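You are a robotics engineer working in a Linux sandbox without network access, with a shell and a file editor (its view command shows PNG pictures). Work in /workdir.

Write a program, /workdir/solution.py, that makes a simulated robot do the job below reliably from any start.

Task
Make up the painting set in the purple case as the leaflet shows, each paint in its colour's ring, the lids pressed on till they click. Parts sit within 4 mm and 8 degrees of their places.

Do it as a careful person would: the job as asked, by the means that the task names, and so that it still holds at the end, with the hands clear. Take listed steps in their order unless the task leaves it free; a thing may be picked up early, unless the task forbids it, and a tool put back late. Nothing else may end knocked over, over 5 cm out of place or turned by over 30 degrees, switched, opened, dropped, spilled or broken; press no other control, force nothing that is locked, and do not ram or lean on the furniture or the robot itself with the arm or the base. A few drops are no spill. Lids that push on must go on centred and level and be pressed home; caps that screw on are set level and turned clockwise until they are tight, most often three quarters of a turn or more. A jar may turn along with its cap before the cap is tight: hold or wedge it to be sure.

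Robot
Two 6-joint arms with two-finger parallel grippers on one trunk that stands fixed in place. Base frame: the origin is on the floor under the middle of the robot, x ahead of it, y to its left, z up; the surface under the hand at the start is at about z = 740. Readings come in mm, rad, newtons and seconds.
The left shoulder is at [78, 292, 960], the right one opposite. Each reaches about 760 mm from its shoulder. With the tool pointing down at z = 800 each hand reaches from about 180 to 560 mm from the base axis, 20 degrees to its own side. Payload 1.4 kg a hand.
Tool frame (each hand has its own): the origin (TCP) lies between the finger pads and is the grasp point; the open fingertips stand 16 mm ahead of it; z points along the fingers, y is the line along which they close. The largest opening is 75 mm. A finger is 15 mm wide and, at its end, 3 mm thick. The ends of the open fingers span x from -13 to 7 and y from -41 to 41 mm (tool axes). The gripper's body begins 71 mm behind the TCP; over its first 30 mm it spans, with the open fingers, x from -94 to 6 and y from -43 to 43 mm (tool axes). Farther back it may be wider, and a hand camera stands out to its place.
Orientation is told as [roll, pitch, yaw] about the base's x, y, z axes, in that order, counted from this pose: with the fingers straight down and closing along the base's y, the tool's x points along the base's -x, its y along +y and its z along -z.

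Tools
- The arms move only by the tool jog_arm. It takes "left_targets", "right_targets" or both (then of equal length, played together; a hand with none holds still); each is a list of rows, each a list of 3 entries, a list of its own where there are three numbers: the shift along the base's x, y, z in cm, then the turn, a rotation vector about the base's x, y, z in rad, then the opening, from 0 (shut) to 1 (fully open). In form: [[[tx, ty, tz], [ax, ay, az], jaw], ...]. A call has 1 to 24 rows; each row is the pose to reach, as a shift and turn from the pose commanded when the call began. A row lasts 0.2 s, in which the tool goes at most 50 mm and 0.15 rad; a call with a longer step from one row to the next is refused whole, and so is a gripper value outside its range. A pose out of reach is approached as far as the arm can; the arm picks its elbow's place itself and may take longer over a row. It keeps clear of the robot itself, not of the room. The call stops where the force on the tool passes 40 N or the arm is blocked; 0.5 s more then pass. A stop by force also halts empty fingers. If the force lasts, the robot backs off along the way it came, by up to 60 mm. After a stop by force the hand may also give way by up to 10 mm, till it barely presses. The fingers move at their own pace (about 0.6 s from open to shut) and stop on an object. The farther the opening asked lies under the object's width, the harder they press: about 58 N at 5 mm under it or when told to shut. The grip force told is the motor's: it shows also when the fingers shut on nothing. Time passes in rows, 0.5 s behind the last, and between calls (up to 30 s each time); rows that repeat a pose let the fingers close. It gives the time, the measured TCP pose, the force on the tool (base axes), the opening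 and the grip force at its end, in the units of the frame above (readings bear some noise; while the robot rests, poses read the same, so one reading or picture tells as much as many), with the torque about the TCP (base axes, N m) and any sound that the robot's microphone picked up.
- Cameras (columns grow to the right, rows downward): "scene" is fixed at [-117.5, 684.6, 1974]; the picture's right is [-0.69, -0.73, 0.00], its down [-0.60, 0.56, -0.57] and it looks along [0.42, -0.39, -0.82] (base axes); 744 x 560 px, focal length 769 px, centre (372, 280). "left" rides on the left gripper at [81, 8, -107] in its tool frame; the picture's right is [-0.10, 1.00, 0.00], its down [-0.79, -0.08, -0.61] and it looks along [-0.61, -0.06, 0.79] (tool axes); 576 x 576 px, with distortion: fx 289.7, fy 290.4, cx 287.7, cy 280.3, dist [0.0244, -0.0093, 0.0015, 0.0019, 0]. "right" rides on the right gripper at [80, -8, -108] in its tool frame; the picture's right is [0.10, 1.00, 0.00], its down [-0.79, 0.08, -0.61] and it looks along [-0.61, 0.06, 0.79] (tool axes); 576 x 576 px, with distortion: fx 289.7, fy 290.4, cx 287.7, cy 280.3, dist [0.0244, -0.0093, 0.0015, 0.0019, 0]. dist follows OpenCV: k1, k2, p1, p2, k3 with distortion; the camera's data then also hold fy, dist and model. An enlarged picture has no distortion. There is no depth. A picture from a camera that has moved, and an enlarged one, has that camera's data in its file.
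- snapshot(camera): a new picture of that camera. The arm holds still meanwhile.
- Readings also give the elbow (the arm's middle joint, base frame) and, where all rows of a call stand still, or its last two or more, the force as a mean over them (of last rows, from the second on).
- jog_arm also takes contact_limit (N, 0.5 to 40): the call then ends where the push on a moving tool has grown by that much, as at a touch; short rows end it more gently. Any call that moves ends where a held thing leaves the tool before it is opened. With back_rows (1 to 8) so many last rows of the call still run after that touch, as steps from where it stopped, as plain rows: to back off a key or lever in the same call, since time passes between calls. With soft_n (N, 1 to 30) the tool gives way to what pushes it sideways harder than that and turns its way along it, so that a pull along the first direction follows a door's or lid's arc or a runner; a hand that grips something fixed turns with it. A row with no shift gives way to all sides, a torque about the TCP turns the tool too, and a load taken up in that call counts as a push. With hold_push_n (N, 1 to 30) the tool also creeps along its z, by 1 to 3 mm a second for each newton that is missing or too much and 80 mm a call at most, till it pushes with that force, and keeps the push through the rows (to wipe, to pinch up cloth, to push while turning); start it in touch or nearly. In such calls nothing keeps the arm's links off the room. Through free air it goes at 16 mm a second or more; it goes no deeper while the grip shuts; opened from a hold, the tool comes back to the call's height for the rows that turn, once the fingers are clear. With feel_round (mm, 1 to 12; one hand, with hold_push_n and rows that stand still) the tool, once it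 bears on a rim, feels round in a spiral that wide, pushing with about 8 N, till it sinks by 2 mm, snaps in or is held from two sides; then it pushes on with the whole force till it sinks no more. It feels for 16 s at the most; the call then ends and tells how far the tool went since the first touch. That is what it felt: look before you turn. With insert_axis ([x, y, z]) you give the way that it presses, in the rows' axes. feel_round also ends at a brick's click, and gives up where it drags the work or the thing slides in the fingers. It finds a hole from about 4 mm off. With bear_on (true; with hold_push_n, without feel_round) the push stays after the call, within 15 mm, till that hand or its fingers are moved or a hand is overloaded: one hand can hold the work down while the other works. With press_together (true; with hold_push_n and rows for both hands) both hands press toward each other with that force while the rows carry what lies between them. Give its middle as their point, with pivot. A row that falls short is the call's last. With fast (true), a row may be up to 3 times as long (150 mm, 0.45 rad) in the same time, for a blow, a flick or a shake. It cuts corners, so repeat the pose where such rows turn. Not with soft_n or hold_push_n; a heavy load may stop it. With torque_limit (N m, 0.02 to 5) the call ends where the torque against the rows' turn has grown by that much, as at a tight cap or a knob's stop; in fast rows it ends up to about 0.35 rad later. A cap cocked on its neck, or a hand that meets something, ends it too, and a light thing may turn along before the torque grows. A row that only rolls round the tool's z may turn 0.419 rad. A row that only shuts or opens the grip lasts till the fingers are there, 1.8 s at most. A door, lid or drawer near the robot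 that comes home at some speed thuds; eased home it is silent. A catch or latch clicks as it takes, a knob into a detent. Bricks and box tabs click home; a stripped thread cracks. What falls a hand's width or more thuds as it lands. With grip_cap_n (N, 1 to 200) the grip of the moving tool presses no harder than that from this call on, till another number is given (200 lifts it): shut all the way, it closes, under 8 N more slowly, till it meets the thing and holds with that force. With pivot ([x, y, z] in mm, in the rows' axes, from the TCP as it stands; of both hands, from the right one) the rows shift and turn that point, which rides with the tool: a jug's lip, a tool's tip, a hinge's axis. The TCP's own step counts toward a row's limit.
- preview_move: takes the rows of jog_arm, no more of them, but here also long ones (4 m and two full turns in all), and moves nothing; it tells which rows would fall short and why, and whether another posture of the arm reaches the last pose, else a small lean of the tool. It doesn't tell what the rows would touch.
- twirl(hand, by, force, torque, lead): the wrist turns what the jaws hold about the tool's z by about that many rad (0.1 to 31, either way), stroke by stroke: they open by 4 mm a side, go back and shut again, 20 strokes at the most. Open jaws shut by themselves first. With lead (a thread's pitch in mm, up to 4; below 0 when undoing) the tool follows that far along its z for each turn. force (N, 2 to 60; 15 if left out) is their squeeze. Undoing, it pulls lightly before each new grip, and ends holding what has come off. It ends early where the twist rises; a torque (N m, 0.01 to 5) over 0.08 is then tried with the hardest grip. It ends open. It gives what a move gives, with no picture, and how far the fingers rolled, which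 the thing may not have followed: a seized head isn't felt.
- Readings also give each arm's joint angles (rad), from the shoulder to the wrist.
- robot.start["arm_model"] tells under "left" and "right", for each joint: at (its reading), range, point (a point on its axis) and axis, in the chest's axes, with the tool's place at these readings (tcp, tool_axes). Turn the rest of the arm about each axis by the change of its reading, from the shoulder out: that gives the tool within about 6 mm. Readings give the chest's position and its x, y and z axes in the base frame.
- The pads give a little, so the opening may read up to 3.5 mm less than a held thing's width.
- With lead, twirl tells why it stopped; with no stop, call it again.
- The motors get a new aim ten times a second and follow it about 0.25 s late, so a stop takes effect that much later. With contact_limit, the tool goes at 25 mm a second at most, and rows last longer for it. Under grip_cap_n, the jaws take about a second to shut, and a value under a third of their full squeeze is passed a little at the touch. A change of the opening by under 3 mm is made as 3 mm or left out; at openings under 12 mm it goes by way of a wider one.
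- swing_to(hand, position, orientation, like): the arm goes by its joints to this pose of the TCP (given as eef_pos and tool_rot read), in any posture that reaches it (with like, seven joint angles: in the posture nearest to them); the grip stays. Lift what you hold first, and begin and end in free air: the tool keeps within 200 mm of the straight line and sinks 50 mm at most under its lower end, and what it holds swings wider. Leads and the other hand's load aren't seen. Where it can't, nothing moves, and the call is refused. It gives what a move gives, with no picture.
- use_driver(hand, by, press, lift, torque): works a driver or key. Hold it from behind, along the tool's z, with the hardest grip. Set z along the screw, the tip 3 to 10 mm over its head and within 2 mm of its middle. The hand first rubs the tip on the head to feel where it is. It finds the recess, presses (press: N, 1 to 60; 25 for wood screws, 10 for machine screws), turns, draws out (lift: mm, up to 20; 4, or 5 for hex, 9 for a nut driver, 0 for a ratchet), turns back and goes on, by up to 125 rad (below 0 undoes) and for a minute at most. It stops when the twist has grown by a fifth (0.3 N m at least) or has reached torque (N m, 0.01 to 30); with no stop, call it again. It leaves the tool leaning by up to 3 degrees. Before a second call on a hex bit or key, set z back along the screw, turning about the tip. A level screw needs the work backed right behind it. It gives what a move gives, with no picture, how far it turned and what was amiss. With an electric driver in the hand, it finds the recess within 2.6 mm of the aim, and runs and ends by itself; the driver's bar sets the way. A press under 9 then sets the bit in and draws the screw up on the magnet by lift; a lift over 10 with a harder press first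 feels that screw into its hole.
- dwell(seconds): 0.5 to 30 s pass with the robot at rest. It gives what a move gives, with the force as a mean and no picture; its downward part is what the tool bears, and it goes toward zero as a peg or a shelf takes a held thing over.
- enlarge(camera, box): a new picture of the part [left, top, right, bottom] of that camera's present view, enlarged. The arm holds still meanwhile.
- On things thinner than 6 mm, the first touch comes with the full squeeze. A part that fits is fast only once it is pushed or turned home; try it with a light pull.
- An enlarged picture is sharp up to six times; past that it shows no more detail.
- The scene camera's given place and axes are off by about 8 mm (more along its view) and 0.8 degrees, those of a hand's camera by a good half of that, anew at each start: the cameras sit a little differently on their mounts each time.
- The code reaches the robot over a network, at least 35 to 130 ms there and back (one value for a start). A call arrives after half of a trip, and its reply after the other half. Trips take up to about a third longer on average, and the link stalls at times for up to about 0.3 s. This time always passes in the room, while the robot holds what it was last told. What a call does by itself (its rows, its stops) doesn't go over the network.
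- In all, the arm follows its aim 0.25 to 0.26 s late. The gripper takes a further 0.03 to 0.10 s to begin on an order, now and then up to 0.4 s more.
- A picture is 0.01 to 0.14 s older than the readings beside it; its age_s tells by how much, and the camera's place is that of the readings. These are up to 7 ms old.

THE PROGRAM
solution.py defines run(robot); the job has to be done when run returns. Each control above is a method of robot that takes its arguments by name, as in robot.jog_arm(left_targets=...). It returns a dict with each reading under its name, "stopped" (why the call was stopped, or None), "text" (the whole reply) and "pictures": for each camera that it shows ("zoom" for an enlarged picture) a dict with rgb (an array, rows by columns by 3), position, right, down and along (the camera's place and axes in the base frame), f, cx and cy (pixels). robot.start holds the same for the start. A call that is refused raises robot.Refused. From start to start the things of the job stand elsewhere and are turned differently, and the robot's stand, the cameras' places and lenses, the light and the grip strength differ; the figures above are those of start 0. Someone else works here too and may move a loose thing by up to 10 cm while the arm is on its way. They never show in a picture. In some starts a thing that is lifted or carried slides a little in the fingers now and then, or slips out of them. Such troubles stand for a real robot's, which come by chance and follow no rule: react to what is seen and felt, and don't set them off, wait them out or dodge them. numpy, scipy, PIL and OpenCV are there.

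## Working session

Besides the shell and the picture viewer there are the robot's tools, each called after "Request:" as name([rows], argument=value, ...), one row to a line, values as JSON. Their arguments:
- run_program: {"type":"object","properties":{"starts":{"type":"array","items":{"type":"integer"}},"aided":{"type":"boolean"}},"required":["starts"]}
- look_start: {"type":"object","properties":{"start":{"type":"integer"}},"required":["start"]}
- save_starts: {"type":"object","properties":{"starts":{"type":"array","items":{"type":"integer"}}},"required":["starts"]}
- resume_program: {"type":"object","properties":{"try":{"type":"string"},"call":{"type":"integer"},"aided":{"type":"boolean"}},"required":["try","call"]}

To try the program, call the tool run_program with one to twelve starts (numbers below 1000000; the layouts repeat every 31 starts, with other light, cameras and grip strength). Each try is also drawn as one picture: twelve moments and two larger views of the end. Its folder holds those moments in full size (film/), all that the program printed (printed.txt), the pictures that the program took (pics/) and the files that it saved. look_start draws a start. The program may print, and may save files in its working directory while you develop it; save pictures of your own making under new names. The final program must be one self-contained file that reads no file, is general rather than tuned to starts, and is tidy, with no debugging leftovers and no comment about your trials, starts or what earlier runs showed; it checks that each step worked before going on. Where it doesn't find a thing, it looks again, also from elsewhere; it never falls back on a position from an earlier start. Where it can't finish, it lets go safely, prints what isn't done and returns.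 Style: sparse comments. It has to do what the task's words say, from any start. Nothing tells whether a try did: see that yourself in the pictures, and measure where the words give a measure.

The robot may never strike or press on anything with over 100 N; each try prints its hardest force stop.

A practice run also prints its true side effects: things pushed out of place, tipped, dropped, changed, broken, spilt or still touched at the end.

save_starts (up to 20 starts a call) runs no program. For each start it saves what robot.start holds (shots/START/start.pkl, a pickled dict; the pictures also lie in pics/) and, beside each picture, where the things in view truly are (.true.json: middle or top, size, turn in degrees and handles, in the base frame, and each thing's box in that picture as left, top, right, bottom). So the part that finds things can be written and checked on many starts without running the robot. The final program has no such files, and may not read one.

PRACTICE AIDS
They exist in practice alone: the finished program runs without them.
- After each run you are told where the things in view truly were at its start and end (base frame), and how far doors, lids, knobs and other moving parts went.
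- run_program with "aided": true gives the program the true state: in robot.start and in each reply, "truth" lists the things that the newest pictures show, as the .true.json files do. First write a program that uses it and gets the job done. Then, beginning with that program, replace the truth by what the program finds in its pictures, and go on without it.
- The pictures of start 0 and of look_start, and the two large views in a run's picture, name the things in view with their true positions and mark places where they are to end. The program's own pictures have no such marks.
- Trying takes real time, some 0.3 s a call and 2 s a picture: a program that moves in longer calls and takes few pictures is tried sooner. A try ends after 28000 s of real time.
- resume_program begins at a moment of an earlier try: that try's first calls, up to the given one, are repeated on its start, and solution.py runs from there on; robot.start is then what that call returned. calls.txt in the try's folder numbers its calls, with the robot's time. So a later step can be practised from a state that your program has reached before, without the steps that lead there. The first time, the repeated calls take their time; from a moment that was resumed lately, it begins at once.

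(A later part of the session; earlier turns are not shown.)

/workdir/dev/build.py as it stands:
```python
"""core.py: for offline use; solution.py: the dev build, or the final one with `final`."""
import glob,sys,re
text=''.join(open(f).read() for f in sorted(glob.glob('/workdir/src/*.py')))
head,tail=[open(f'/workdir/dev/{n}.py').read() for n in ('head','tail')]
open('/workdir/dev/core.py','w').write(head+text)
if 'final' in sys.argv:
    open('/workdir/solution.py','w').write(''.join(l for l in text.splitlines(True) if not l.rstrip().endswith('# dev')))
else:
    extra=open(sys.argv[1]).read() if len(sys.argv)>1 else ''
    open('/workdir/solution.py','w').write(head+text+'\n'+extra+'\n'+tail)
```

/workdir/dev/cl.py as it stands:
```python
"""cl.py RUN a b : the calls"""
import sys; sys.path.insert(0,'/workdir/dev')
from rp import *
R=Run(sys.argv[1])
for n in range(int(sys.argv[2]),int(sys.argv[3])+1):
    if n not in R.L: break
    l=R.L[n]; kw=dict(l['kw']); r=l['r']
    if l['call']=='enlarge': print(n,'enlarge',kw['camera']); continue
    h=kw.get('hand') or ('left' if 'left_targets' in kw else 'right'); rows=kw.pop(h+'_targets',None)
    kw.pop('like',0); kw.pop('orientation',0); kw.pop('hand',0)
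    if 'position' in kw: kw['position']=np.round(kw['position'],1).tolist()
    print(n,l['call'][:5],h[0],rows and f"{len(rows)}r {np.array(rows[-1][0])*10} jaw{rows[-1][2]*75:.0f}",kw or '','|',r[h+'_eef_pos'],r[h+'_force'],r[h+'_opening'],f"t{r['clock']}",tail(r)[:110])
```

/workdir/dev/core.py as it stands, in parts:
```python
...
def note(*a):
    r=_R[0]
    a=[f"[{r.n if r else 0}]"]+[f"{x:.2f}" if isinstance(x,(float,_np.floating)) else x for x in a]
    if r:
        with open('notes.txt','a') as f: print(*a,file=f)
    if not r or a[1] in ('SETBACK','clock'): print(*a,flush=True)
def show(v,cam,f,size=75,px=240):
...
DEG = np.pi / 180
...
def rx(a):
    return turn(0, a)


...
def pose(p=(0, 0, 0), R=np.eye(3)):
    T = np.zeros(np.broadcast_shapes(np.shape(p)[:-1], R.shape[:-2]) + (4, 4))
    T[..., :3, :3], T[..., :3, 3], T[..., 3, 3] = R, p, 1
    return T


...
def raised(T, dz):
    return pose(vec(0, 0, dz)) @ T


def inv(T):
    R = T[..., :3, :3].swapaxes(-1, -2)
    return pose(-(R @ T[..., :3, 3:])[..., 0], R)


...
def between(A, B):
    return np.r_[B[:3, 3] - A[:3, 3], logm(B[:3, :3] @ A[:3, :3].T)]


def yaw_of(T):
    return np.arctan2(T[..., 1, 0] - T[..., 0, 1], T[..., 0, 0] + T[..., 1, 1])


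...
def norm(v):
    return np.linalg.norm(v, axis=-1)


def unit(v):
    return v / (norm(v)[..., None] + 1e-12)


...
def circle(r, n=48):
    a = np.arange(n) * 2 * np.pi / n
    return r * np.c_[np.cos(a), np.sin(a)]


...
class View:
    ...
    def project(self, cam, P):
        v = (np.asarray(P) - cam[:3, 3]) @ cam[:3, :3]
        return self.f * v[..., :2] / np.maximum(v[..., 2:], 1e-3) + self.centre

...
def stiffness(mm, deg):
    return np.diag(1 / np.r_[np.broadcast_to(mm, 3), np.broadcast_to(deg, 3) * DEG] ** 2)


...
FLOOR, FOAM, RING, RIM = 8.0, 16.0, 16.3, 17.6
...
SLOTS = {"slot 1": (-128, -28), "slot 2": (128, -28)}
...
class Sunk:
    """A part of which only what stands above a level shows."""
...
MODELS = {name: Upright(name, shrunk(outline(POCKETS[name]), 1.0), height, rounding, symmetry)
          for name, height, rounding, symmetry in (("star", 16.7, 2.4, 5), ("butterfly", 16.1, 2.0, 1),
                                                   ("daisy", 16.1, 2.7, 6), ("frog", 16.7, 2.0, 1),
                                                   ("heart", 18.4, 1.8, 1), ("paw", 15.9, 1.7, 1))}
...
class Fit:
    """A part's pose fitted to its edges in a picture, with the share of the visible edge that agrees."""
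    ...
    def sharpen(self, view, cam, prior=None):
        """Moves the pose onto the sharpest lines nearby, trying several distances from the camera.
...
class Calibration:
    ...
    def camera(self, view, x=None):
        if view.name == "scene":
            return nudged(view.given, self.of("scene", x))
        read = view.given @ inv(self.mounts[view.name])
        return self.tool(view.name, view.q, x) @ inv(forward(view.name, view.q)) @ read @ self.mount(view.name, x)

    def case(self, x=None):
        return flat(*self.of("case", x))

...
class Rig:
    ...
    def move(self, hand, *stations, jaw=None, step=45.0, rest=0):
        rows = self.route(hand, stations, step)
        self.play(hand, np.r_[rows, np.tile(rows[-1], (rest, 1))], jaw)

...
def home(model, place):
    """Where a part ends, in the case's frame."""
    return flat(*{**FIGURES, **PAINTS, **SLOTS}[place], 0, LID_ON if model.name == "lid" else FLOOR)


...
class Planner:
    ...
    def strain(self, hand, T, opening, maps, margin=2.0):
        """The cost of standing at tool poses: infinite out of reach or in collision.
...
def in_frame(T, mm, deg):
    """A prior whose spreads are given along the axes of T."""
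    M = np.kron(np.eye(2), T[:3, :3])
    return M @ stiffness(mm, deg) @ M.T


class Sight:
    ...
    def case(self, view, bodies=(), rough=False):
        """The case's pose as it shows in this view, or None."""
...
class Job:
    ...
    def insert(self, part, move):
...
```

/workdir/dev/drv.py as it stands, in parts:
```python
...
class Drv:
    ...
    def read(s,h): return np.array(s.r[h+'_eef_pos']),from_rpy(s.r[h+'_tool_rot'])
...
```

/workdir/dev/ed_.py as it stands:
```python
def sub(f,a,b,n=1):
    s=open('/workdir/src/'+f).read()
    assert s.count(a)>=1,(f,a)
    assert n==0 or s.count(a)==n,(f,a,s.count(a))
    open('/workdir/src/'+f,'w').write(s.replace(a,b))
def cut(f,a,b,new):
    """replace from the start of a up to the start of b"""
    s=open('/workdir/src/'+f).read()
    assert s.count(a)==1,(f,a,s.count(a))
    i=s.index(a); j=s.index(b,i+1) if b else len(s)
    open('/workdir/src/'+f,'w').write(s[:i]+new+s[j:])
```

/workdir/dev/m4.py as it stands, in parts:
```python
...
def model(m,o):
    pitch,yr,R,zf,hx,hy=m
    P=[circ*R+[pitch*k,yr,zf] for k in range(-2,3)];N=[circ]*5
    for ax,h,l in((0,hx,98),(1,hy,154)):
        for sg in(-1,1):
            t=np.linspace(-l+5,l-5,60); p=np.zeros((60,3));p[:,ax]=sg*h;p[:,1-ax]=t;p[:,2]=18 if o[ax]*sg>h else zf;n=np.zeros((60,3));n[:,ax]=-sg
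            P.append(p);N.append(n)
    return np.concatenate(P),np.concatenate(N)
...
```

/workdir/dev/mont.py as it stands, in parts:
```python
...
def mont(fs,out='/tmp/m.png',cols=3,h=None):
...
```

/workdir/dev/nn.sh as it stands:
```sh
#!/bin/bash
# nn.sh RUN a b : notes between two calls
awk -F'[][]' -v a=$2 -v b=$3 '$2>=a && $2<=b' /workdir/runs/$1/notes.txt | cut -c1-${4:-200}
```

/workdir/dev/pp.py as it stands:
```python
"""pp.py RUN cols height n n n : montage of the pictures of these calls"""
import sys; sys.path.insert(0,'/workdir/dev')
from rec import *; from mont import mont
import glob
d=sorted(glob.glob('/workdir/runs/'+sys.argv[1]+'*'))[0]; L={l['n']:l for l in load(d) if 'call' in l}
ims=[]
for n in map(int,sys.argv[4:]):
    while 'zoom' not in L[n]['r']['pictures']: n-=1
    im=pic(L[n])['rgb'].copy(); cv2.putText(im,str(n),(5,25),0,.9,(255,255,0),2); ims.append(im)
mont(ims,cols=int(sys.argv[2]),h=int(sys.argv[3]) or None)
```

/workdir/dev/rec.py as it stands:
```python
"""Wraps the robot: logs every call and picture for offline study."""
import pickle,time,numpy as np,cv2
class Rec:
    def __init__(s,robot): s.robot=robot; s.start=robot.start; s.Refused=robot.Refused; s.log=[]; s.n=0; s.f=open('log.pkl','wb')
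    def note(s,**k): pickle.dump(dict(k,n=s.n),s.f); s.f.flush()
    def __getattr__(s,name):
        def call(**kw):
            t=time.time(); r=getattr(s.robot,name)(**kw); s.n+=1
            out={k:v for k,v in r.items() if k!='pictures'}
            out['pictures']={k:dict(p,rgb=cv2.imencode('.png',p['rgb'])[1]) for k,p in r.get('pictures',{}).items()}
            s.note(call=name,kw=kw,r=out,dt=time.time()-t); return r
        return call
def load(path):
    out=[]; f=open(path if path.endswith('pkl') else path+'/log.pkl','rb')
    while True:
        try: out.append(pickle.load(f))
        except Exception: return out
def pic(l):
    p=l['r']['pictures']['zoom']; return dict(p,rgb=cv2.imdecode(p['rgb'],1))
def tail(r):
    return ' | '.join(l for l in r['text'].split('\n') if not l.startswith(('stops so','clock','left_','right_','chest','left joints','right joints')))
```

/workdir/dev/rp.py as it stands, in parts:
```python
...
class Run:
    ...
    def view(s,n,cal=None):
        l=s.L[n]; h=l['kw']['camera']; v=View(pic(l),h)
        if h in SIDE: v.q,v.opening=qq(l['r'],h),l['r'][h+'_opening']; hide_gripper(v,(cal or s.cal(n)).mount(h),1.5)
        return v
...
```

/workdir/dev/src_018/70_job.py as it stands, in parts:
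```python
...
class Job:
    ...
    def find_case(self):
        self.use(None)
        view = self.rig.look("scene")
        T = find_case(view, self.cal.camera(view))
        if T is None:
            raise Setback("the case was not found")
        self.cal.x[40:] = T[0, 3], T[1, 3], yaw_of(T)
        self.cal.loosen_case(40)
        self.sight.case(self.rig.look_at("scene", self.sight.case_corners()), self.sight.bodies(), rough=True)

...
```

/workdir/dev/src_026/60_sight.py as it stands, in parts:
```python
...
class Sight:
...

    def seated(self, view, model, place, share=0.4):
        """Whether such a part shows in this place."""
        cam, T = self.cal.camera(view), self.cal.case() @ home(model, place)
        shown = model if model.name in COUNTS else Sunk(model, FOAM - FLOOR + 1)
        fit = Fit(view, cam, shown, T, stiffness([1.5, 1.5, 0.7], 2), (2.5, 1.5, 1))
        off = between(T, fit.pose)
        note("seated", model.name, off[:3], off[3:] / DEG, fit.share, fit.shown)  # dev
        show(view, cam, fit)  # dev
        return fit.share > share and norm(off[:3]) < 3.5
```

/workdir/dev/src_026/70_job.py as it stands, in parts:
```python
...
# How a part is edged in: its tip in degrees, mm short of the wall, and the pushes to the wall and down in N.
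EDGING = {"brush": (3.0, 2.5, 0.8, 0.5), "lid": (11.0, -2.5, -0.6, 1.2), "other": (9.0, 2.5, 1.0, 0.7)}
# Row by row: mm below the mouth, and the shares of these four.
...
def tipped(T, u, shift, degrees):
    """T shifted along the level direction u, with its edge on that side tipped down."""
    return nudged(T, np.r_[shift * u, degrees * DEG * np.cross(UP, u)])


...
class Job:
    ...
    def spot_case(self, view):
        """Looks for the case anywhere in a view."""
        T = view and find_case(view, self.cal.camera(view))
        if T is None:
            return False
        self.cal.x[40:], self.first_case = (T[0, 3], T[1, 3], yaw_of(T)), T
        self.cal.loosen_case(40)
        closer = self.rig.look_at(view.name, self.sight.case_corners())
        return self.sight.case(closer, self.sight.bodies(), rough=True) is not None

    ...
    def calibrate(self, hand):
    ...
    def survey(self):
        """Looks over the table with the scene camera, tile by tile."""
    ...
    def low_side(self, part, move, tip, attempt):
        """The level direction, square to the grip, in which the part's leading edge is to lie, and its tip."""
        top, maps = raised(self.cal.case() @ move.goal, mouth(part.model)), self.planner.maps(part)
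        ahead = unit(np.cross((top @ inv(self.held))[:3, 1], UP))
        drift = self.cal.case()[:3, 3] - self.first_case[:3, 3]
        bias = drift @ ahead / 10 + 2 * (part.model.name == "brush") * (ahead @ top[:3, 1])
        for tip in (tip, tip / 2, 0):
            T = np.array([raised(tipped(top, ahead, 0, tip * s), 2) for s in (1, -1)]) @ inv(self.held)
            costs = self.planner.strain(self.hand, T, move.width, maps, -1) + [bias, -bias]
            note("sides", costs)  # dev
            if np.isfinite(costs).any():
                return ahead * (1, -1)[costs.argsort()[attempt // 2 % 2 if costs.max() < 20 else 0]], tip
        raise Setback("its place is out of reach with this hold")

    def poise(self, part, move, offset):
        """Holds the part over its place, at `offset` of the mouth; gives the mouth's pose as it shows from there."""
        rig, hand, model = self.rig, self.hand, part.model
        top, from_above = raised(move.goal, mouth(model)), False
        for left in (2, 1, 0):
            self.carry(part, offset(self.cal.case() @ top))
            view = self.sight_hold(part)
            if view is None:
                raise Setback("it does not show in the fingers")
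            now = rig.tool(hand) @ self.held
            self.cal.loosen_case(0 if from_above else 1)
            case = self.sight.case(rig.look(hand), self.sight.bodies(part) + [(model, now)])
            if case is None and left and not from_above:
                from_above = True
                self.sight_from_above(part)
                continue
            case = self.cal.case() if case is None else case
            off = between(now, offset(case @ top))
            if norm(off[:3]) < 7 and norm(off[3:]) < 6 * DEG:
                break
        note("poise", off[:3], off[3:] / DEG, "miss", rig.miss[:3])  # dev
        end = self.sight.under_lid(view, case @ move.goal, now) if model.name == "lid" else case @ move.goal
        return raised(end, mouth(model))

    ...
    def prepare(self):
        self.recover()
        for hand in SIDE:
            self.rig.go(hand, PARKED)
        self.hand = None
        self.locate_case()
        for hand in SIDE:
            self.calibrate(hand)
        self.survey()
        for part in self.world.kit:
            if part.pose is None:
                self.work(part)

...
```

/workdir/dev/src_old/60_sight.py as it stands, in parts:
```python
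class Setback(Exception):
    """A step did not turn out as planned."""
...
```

```bash
cd /workdir && cat > dev/bs2.py <<'E'
import sys; sys.path.insert(0,'/workdir/dev')
from rp import *
import re
def ends(view,cam,T):
    eye=(inv(T)@cam)[:3,3]; cross=abs(unit(eye)[0])
    m=Sunk(MODELS['brush'],4.7); pr=in_frame(T, [0.7, 1.5, 0.5], [0.5, 1, 0.3])
    fits = [Fit(view, cam, m, T @ pose((0, 4*s, 4*abs(s)), rx(3.7*s*DEG)), pr, (2.5, 1.5, 1)).sharpen(view, cam) for s in (0, 1, -1)]
    return cross,fits
for d in sorted(glob.glob('/workdir/runs/02[46]*')):
    name=d.split('/')[-1]
    R=Run(name+'')
    if R.d!=d: continue
    t=open(d+'/notes.txt').read()
    ns=[int(x) for x in re.findall(r'\[(\d+)\] seated brush',t)]
    for n in sorted(set(ns)):
        f=[f for f in R.fits if f['n']==n and f['name']=='brush']
        if not f: continue
        cal=R.cal(n); cal.x=f[0]['x'].copy(); v=R.view(n,cal); cam=f[0]['cam']
        for s in SLOTS:
            T=cal.case()@home(MODELS['brush'],s)
            if min(norm(g['pose'][:2,3]-T[:2,3]) for g in f)>20: continue
            c,fits=ends(v,cam,T)
            m=[f.crisp+0.3*f.share for f in fits]
            print(f'{m[0]-max(m[1:]):.2f}',name,n,s,f'cross {c:.2f} dist {norm(cam[:3,3]-T[:3,3]):.0f} shown {fits[0].shown:.2f}',*[f'| {f.share:.2f} {f.crisp:.2f} {(inv(T)@f.pose)[:3,3]}' for f in fits])
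E
python3 dev/bs2.py > /tmp/bs.txt; sort -k1,1g /tmp/bs.txt | head -32
```

```text
-0.23 026_start11 309 slot 1 cross 0.59 dist 367 shown 0.88 | 0.85 0.69 [-2.5  4.4  0.6] | 0.93 0.89 [-0.   7.5  3.7] | 0.33 0.35 [ 0.2 -5.2  4. ]
-0.21 026_start11 157 slot 1 cross 0.22 dist 175 shown 0.86 | 0.78 0.70 [-0.4  0.5  0.1] | 0.93 0.86 [0.6 7.1 4.2] | 0.73 0.52 [ 1.  -2.8  4. ]
-0.16 026_start11 144 slot 2 cross 0.05 dist 177 shown 0.91 | 0.77 0.67 [-0.6  3.4  0.3] | 0.84 0.81 [-1.1  2.9  3.9] | 0.80 0.62 [-1.1 -0.3  4.2]
-0.09 026_start11 311 slot 1 cross 0.11 dist 304 shown 1.00 | 0.92 0.81 [-1.7  1.2 -0. ] | 0.94 0.89 [-1.   8.4  3.5] | 0.80 0.58 [-1.   0.6  3.4]
-0.04 024_start4 391 slot 2 cross 0.03 dist 244 shown 0.51 | 0.87 0.82 [-0.4 -0.3  0. ] | 0.58 0.65 [-0.2  4.4  4.1] | 0.91 0.84 [-0.2 -2.5  4.2]
-0.03 024_start4 176 slot 1 cross 0.03 dist 186 shown 1.00 | 0.85 0.75 [ 0.8  0.6 -0.1] | 0.68 0.61 [0.7 4.7 3.9] | 0.75 0.81 [ 0.8 -1.9  4.3]
-0.03 026_start15 141 slot 1 cross 0.05 dist 180 shown 1.00 | 0.83 0.83 [-0.3  0.6  0.1] | 0.72 0.72 [-0.6  5.   4.2] | 0.88 0.85 [-0.6 -1.8  4.3]
-0.01 024_start7 462 slot 1 cross 0.02 dist 247 shown 0.63 | 0.86 0.84 [1.4 1.  0.1] | 0.59 0.65 [1.5 5.4 4.1] | 0.88 0.84 [ 1.4 -1.4  4.3]
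-0.00 026_start20 169 slot 2 cross 0.18 dist 187 shown 0.88 | 0.96 0.88 [-0.9 -0.5 -0.2] | 0.77 0.70 [-1.7  4.2  3.8] | 0.94 0.89 [-1.9 -3.   3.9]
0.00 024_start0 206 slot 2 cross 0.15 dist 176 shown 0.88 | 0.95 0.86 [-0.2 -0.4 -0.1] | 0.76 0.66 [-1.   3.5  3.8] | 0.93 0.86 [-1.3 -3.7  3.9]
0.00 024_start13 152 slot 1 cross 0.06 dist 187 shown 0.98 | 0.93 0.83 [ 0.1  0.2 -0. ] | 0.72 0.63 [-0.3  4.5  4. ] | 0.93 0.83 [-0.4 -2.2  4.2]
0.00 024_start19 421 slot 2 cross 0.04 dist 255 shown 0.00 | 0.00 0.00 [0. 0. 0.] | 0.00 0.00 [0. 4. 4.] | 0.00 0.00 [ 0. -4.  4.]
0.00 026_start14 145 slot 1 cross 0.01 dist 188 shown 1.00 | 0.86 0.80 [ 0.4  0.3 -0.1] | 0.68 0.63 [0.5 4.1 3.8] | 0.78 0.82 [ 0.5 -2.3  4.3]
0.00 026_start15 312 slot 2 cross 0.12 dist 267 shown 0.53 | 0.93 0.83 [-0.2 -0.9 -0.1] | 0.42 0.47 [-0.7  5.4  4. ] | 0.93 0.82 [-0.8 -2.6  4.1]
0.01 024_start28 232 slot 1 cross 0.07 dist 181 shown 0.96 | 0.95 0.88 [-0.2  0.  -0.1] | 0.75 0.67 [-0.7  5.6  4.1] | 0.94 0.87 [-0.8 -2.4  4.1]
0.01 026_start25 368 slot 2 cross 0.15 dist 272 shown 0.58 | 0.93 0.82 [-0.9 -0.6 -0.2] | 0.48 0.50 [-1.6  4.3  3.9] | 0.91 0.82 [-1.6 -2.3  4. ]
0.02 024_start23 411 slot 2 cross 0.19 dist 273 shown 0.61 | 0.93 0.86 [-0.4 -0.5 -0.1] | 0.52 0.51 [-1.2  4.2  3.9] | 0.93 0.84 [-1.3 -2.2  4. ]
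0.02 024_start28 246 slot 2 cross 0.08 dist 178 shown 1.00 | 0.95 0.88 [-0.5 -0.1 -0.1] | 0.71 0.65 [-1.   5.3  4. ] | 0.95 0.87 [-1.1 -2.5  4.1]
0.02 024_start28 417 slot 2 cross 0.05 dist 264 shown 0.71 | 0.88 0.93 [-0.4 -0.1 -0. ] | 0.86 0.92 [-0.1  0.6  4.1] | 0.58 0.80 [-0.2 -3.5  4. ]
0.02 026_start15 156 slot 2 cross 0.17 dist 174 shown 0.89 | 0.97 0.91 [-0.4 -0.5 -0.1] | 0.75 0.65 [-1.3  3.8  3.8] | 0.97 0.89 [-1.5 -3.3  3.9]
0.02 026_start18 152 slot 1 cross 0.05 dist 184 shown 1.00 | 0.94 0.86 [0.7 0.5 0.1] | 0.70 0.69 [0.3 5.  4.1] | 0.94 0.84 [ 0.2 -1.9  4.3]
0.03 024_start17 184 slot 2 cross 0.15 dist 177 shown 0.89 | 0.95 0.89 [-0.4  0.6  0. ] | 0.78 0.69 [-1.2  4.3  3.9] | 0.95 0.87 [-1.4 -2.4  4.1]
0.03 026_start18 322 slot 2 cross 0.12 dist 266 shown 0.40 | 0.90 0.82 [ 0.7 -0.6 -0. ] | 0.29 0.39 [0.4 4.7 4.1] | 0.90 0.79 [ 0.3 -2.2  4.1]
0.03 026_start27 153 slot 1 cross 0.05 dist 180 shown 1.00 | 0.91 0.86 [0.6 1.2 0.1] | 0.71 0.69 [0.2 3.3 4. ] | 0.92 0.83 [ 0.1 -1.7  4.3]
0.03 026_start27 347 slot 2 cross 0.17 dist 271 shown 0.53 | 0.92 0.85 [0.6 0.3 0.1] | 0.45 0.48 [-0.3  3.1  3.9] | 0.92 0.82 [-0.1 -1.5  4.1]
0.04 024_start13 166 slot 2 cross 0.18 dist 183 shown 0.86 | 0.96 0.87 [-0.5 -1.  -0.2] | 0.81 0.75 [-1.4  4.8  3.9] | 0.94 0.84 [-1.7 -4.   3.8]
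0.04 024_start23 230 slot 1 cross 0.06 dist 174 shown 1.00 | 0.89 0.84 [0.4 0.1 0. ] | 0.69 0.67 [0.  4.8 4.1] | 0.91 0.79 [-0.1 -2.9  4.2]
0.04 024_start4 198 slot 2 cross 0.14 dist 176 shown 0.88 | 0.97 0.91 [-0.9 -0.2 -0.2] | 0.79 0.81 [-1.8  5.2  3.9] | 0.95 0.88 [-1.9 -3.7  3.8]
0.04 024_start5 272 slot 2 cross 0.13 dist 172 shown 1.00 | 0.94 0.88 [-0.  -0.3 -0.1] | 0.78 0.78 [-0.9  3.5  3.7] | 0.94 0.83 [-1.1 -4.6  3.7]
0.04 024_start5 506 slot 1 cross 0.10 dist 305 shown 0.77 | 0.97 0.85 [0.4 1.1 0. ] | 0.96 0.70 [ 0.8 -0.5  3.7] | 0.94 0.81 [ 0.9 -0.6  4.2]
0.04 026_start14 159 slot 2 cross 0.13 dist 185 shown 0.91 | 0.97 0.89 [-0.2 -0.3 -0.1] | 0.75 0.66 [-0.9  4.4  4. ] | 0.96 0.85 [-1.1 -3.3  4. ]
0.04 026_start21 149 slot 2 cross 0.02 dist 184 shown 0.90 | 0.77 0.89 [-0.1 -0.6 -0.2] | 0.63 0.70 [-0.1  4.3  3.8] | 0.89 0.81 [-0.4 -3.   4.2]
```

```bash
cd /workdir/dev && python3 - <<'E'
from ed_ import *
f='60_sight.py'
cut(f,"    def seated(self, view, model, place, share=0.4):",None,'''    def seated(self, view, model, place, share=0.4):
        """Whether such a part shows in this place."""
        cam, T = self.cal.camera(view), self.cal.case() @ home(model, place)
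        if model.name == "brush":
            fit = self.bedded(view, cam, T)
        else:
            shown = model if model.name == "lid" else Sunk(model, FOAM - FLOOR + 1)
            fit = Fit(view, cam, shown, T, stiffness([1.5, 1.5, 0.7], 2), (2.5, 1.5, 1))
        off = between(T, fit.pose)
        note("seated", model.name, off[:3], off[3:] / DEG, fit.share, fit.shown)  # dev
        show(view, cam, fit)  # dev
        return fit.share > share and norm(off[:3]) < 3.5

    @staticmethod
    def bedded(view, cam, T):
        """The best fit of a brush that lies in its slot at T, or with either end up on the foam."""
        shown, prior = Sunk(MODELS["brush"], 4.7), in_frame(T, [0.7, 1.5, 0.5], [0.5, 1, 0.3])
        fits = [Fit(view, cam, shown, T @ pose((0, 4 * up, 4 * abs(up)), rx(3.7 * up * DEG)), prior, (2.5, 1.5, 1))
                for up in (0, 1, -1)]
        return max(fits, key=lambda f: f.sharpen(view, cam).crisp + 0.3 * f.share + 0.06 * (f is fits[0]))
''')
f='70_job.py'
sub(f,'"brush": (3.0, 2.5, 0.8, 0.5)','"brush": (3.0, 3.5, 0.8, 0.6)')
cut(f,"        drift = self.cal.case()[:3, 3] - self.first_case[:3, 3]","    def poise(",'''        sides = np.array([ahead, -ahead])
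        # Pushes are to undo the case's drift; a brush leads with its handle, as the bristles would climb the wall.
        bias = sides @ (self.cal.case() - self.first_case)[:3, 3] / 10
        bias[(sides @ top[:3, 1] > 0) & (part.model.name == "brush")] = np.inf
        for tip in (tip, tip / 2, 0):
            T = np.array([raised(tipped(top, u, 0, tip), 2) for u in sides]) @ inv(self.held)
            costs = self.planner.strain(self.hand, T, move.width, maps, -1) + bias
            note("sides", costs)  # dev
            if np.isfinite(costs).any():
                return sides[costs.argsort()[attempt // 2 % 2 if costs.max() < 20 else 0]], tip
        raise Setback("its place is out of reach with this hold")

''')
sub(f,"        self.cal.x[40:], self.first_case = (T[0, 3], T[1, 3], yaw_of(T)), T\n","        self.cal.x[40:] = T[0, 3], T[1, 3], yaw_of(T)\n")
sub(f,"            self.calibrate(hand)\n        self.survey()\n","            self.calibrate(hand)\n        self.first_case = self.cal.case()\n        self.survey()\n")
E
cd ..; cat runs/026_start24/printed.txt | grep SETB; bash dev/nn.sh 026_start24 0 120 150 | grep -v "^\[[0-9]*\] case"; cat shots/24/pics/*scene.true.json | python3 -c "
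import json,sys
d=json.load(sys.stdin)
for t in (d if isinstance(d,list) else d['things']): print(t['name'],t['centre'],t['yaw'])"; ls shots/24/pics
```

```text
[144] SETBACK lid it was not found
[208] SETBACK lid it was not found
[319] SETBACK brush it does not lie still
[350] SETBACK brush it does not lie still
[352] SETBACK brush stopped in row 6 (left hand): 
[354] SETBACK brush stopped in row 5 (left hand): 
[371] SETBACK brush the fingers missed it
[380] SETBACK brush there is no way to take it
[393] SETBACK brush there is no way to take it
[402] SETBACK brush there is no way to take it
[579] SETBACK lid it was not found
[646] SETBACK lid it was not found
[654] SETBACK review not seen in place: butterfly
[673] SETBACK butterfly it is not where it was
[743] SETBACK butterfly it was not found
[810] SETBACK butterfly it was not found
[40] scan scene lost ['star', 'butterfly', 'daisy', 'frog', 'heart', 'paw', 'red', 'green', 'blue', 'lid', 'lid', 'lid', 'lid', 'brush', 'brush']
[40] scan scene lost ['star', 'butterfly', 'daisy', 'frog', 'heart', 'paw', 'red', 'green', 'lid', 'lid', 'lid', 'lid', 'brush', 'brush']
[40] scan scene lost ['butterfly', 'paw', 'red', 'green', 'lid', 'lid', 'lid', 'lid']
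[40] scan scene lost ['butterfly', 'paw', 'green', 'lid', 'lid']
[40] scan scene lost ['butterfly', 'paw', 'green', 'lid', 'lid']
[40] scan scene lost ['butterfly', 'green', 'lid', 'lid']
[40] scan scene lost ['butterfly', 'green', 'lid', 'lid']
[40] scan scene lost ['butterfly', 'green', 'lid', 'lid']
[40] scan scene lost ['butterfly', 'green', 'lid', 'lid']
[43] scan right lost ['butterfly', 'green', 'lid', 'lid']
[43] seated butterfly [0. 0. 0.] [0. 0. 0.] 0.00 0.00
[45] scan right lost ['butterfly', 'green', 'lid', 'lid']
[45] seated butterfly [0. 0. 0.] [0. 0. 0.] 0.00 0.00
[48] closer lid [189.3 -69.1 736.4] 0.82 None
[49] closer lid [188.2  47.1 738.9] 0.72 None
[50] closer green [276.4 -98.4 743.7] 0.75 ('green', np.float64(0.9414559093094604))
[50] scan right lost ['butterfly', 'lid', 'lid']
[50] seated butterfly [0. 0. 0.] [0. 0. 0.] 0.00 0.00
[52] scan right lost ['butterfly', 'lid', 'lid']
[52] seated butterfly [0. 0. 0.] [0. 0. 0.] 0.00 0.00
[57] scan left lost ['butterfly', 'lid', 'lid']
[57] seated butterfly [0. 0. 0.] [0. 0. 0.] 0.00 0.00
[62] scan right lost ['butterfly', 'lid', 'lid']
[62] seated butterfly [0. 0. 0.] [0. 0. 0.] 0.00 0.00
[68] closer lid [187.7  45.8 735.3] 0.72 None
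[68] scan left lost ['butterfly', 'lid', 'lid']
[68] seated butterfly [-3.  -1.4 -0.6] [ 0.1  0.  -1.2] 0.26 0.44
[73] scan right lost ['butterfly', 'lid', 'lid']
[73] seated butterfly [0. 0. 0.] [0. 0. 0.] 0.00 0.00
[78] scan left lost ['butterfly', 'lid', 'lid']
[78] seated butterfly [0. 0. 0.] [0. 0. 0.] 0.00 0.00
[80] scan left lost ['butterfly', 'lid', 'lid']
[80] seated butterfly [0. 0. 0.] [0. 0. 0.] 0.00 0.00
[82] scan left lost ['butterfly', 'lid', 'lid']
[82] seated butterfly [0.6 2.  0. ] [-0.7  0.1  0.7] 0.84 0.28
[87] scan right lost ['lid', 'lid']
[90] closer lid [189.2 -69.8 737.6] 0.88 None
[91] closer lid [188.1  47.6 738.2] 0.79 None
[91] scan right lost ['lid', 'lid']
[92] closer lid [189.2 -69.8 737.6] 0.88 None
[93] closer lid [188.4  49.  736.8] 0.78 None
[95] scan right lost ['lid', 'lid']
[97] scan right lost ['lid', 'lid']
[102] scan left lost ['lid', 'lid']
[104] scan left lost ['lid', 'lid']
[109] scan right lost ['lid', 'lid']
[111] scan right lost ['lid', 'lid']
[114] closer paw [439.4 304.  765. ] 0.73 None
[114] scan right lost ['lid', 'lid']
[119] scan left lost ['lid', 'lid']
left joints allow a turn about the tool's z of: [0.698, -2.618]
left joints allow a turn about the tool's z of: [0.0, -2.269]
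left joints allow a turn about the tool's z of: [0.698, -2.618]
left joints allow a turn about the tool's z of: [1.92, 0.0]
painting set case [418.0, 157.0, 749.0] -176.0
chunky plaster star [412.0, 459.0, 752.0] 33.0
chunky plaster butterfly [194.0, 282.0, 749.0] -162.0
chunky plaster daisy [340.0, 406.0, 752.0] -5.0
chunky plaster frog [217.0, 531.0, 749.0] -97.0
chunky plaster heart [450.0, 345.0, 752.0] -51.0
chunky plaster paw [582.0, 458.0, 749.0] 81.0
red paint pot [528.0, -299.0, 755.0] -106.0
yellow paint pot [416.0, -115.0, 755.0] -9.0
green paint pot [277.0, -100.0, 755.0] 20.0
blue paint pot [355.0, -35.0, 755.0] 161.0
pink paint pot [265.0, -322.0, 755.0] -52.0
chunky paint brush [199.0, 394.0, 757.0] -163.0
chunky paint brush [241.0, 407.0, 757.0] -163.0
paint pot lid [395.0, -196.0, 746.0] 42.0
paint pot lid [587.0, -109.0, 746.0] -130.0
000_left.json
000_left.png
000_left.true.json
000_right.json
000_right.png
000_right.true.json
000_scene.json
000_scene.png
000_scene.true.json
```

View /workdir/runs/026_start24/film.png

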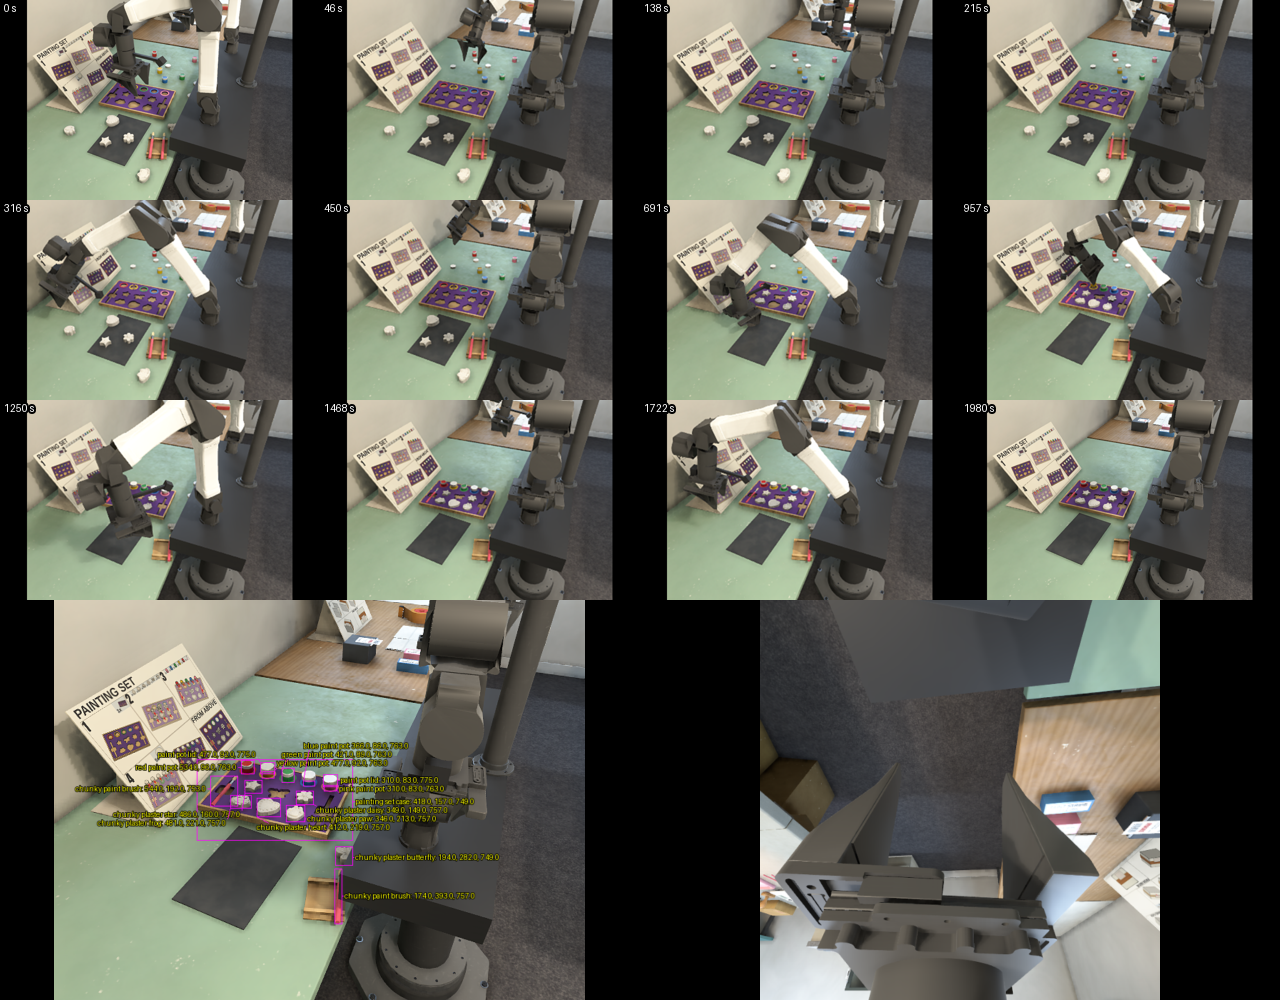

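```bash
cd /workdir && python3 dev/pp.py 026_start24 4 330 47 48 49 67 68 82 89 90 91 57 78 80; bash dev/nn.sh 026_start24 654 745 150 | grep -v "seated"
```

```text
[654] case left 335 0.95 1.25
[654] SETBACK review not seen in place: butterfly
[656] scan left lost ['butterfly', 'lid', 'lid']
[658] scan left lost ['butterfly', 'lid', 'lid']
[670] scan scene lost ['butterfly', 'lid', 'lid']
[670] scan scene lost ['lid', 'lid']
[670] scan scene lost ['lid', 'lid']
[670] scan scene lost ['lid', 'lid']
[670] scan scene lost ['lid', 'lid']
[670] scan scene lost ['lid', 'lid']
[670] scan scene lost ['lid', 'lid']
[670] scan scene lost ['lid', 'lid']
[670] scan scene lost ['lid', 'lid']
[670] PLAN butterfly [195.3 -86.8] right 26.00 None 12.55
[673] SETBACK butterfly it is not where it was
[677] closer lid [187.5 -69.8 737.7] 0.88 None
[677] scan right lost ['butterfly', 'lid', 'lid']
[680] closer lid [186.5  50.7 735.9] 0.85 ('lid', np.float64(0.9868172012119716))
[681] closer lid [187.3 -68.6 736.3] 0.92 ('lid', np.float64(0.9869302654112602))
[681] scan right lost ['butterfly']
[693] scan scene lost ['butterfly']
[693] scan scene lost ['butterfly']
[693] scan scene lost ['butterfly']
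[693] scan scene lost ['butterfly']
[693] scan scene lost ['butterfly']
[693] scan scene lost ['butterfly']
[693] scan scene lost ['butterfly']
[693] scan scene lost ['butterfly']
[693] scan scene lost ['butterfly']
[696] scan right lost ['butterfly']
[698] scan right lost ['butterfly']
[700] scan right lost ['butterfly']
[702] scan right lost ['butterfly']
[704] scan right lost ['butterfly']
[709] scan left lost ['butterfly']
[711] scan left lost ['butterfly']
[713] scan left lost ['butterfly']
[718] scan right lost ['butterfly']
[720] scan right lost ['butterfly']
[725] scan left lost ['butterfly']
[730] scan right lost ['butterfly']
[735] scan left lost ['butterfly']
[737] scan left lost ['butterfly']
[739] scan left lost ['butterfly']
[741] scan left lost ['butterfly']
[743] scan left lost ['butterfly']
[743] SETBACK butterfly it was not found
```

View /tmp/m.png

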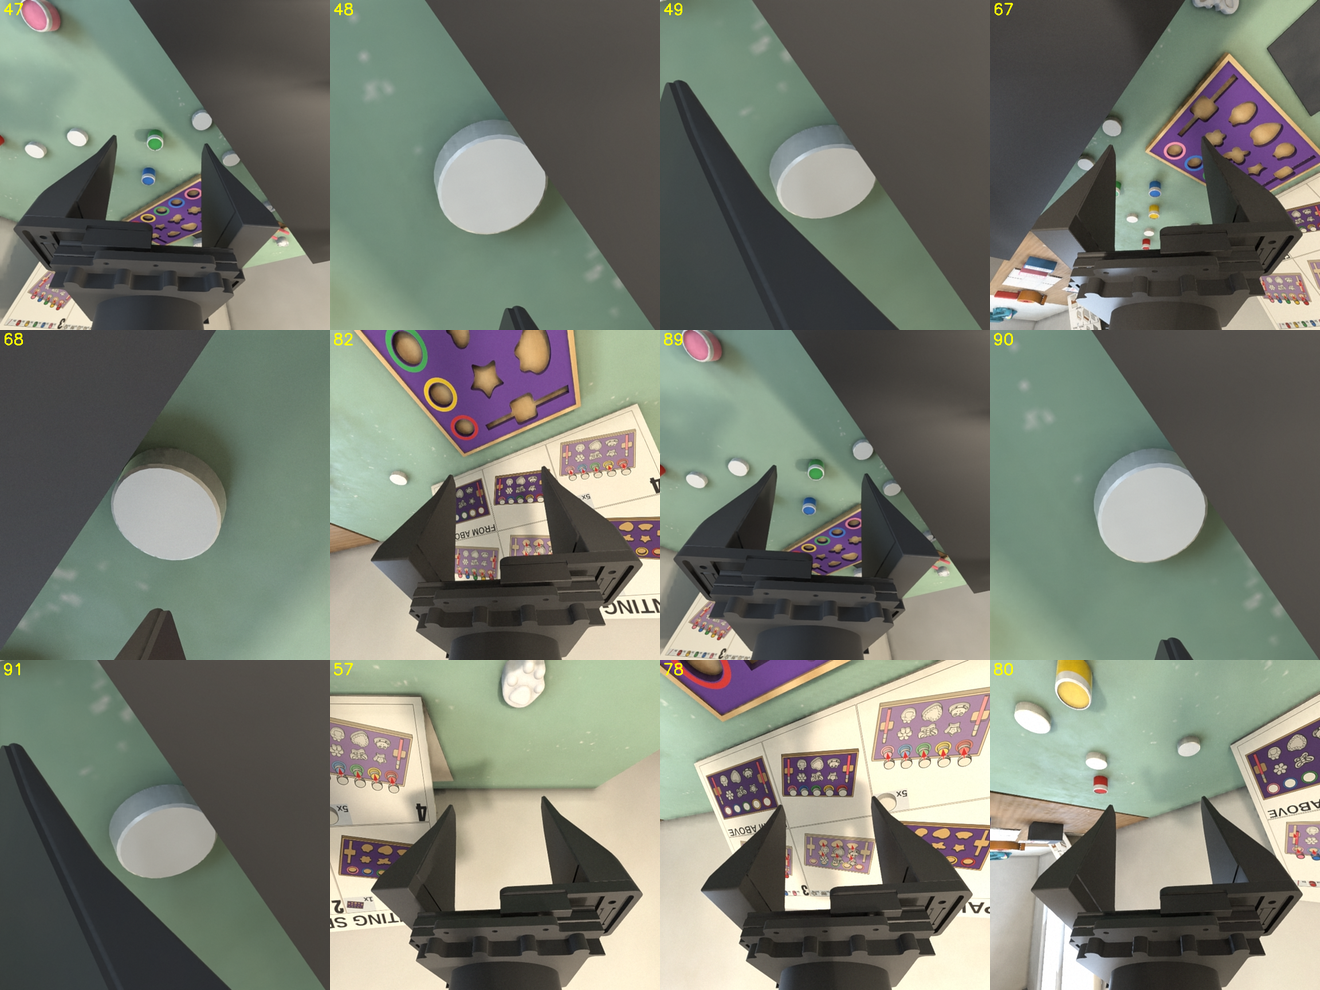

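```bash
cd /workdir && python3 dev/build.py && cat > dev/pf.py <<'E'
import sys; sys.path.insert(0,'/workdir/dev')
from rp import *
R=Run('026_start24')
ims=[]
box=lambda x0,x1,y,z0,z1:[[(x1,-y,z1),(x1,y,z1)],[(x1,-y,z0),(x1,y,z0)],[(x0,y,z1),(x1,y,z1)],[(x0,-y,z1),(x1,-y,z1)],[(x1,y,z0),(x1,y,z1)],[(x1,-y,z0),(x1,-y,z1)],[(x0,y,z0),(x1,y,z0)],[(x0,-y,z0),(x1,-y,z0)]]
a=list(map(float,sys.argv[1:6]))
for n in map(int,sys.argv[6:]):
    while R.L[n]['call']!='enlarge': n-=1
    cal=R.cal(n); v=R.view(n,cal); cam=cal.camera(v); im=(255*(v.rgb/255.)**0.6).astype(np.uint8)
    print(n,v.name,cam[:3,3])
    for A,B in box(*a):
        P=np.linspace(A,B,120); P=P[(P-cam[:3,3])@cam[:3,2]>20]
        for u in v.project(cam,P): cv2.circle(im,tuple(u.round().astype(int).clip(-999,9999)),1,(255,0,0),-1)
    cv2.putText(im,str(n),(5,25),0,.9,(255,255,0),2); ims.append(im)
mont(ims,cols=3,h=480)
E
python3 dev/cl.py 026_start24 0 8 | cut -c1-100; python3 dev/pf.py -100 170 420 830 890 3 47 67 677 680 299
```

```text
3 scene [  16.3  903.3 1395.7]
47 right [ 148.5 -220.2 1024.7]
67 left [ 153.4  220.6 1025.8]
677 right [ 151.8 -167.5 1025.7]
680 right [ 234.6 -230.5 1000.3]
299 left [246.8 496.1 888.9]
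```

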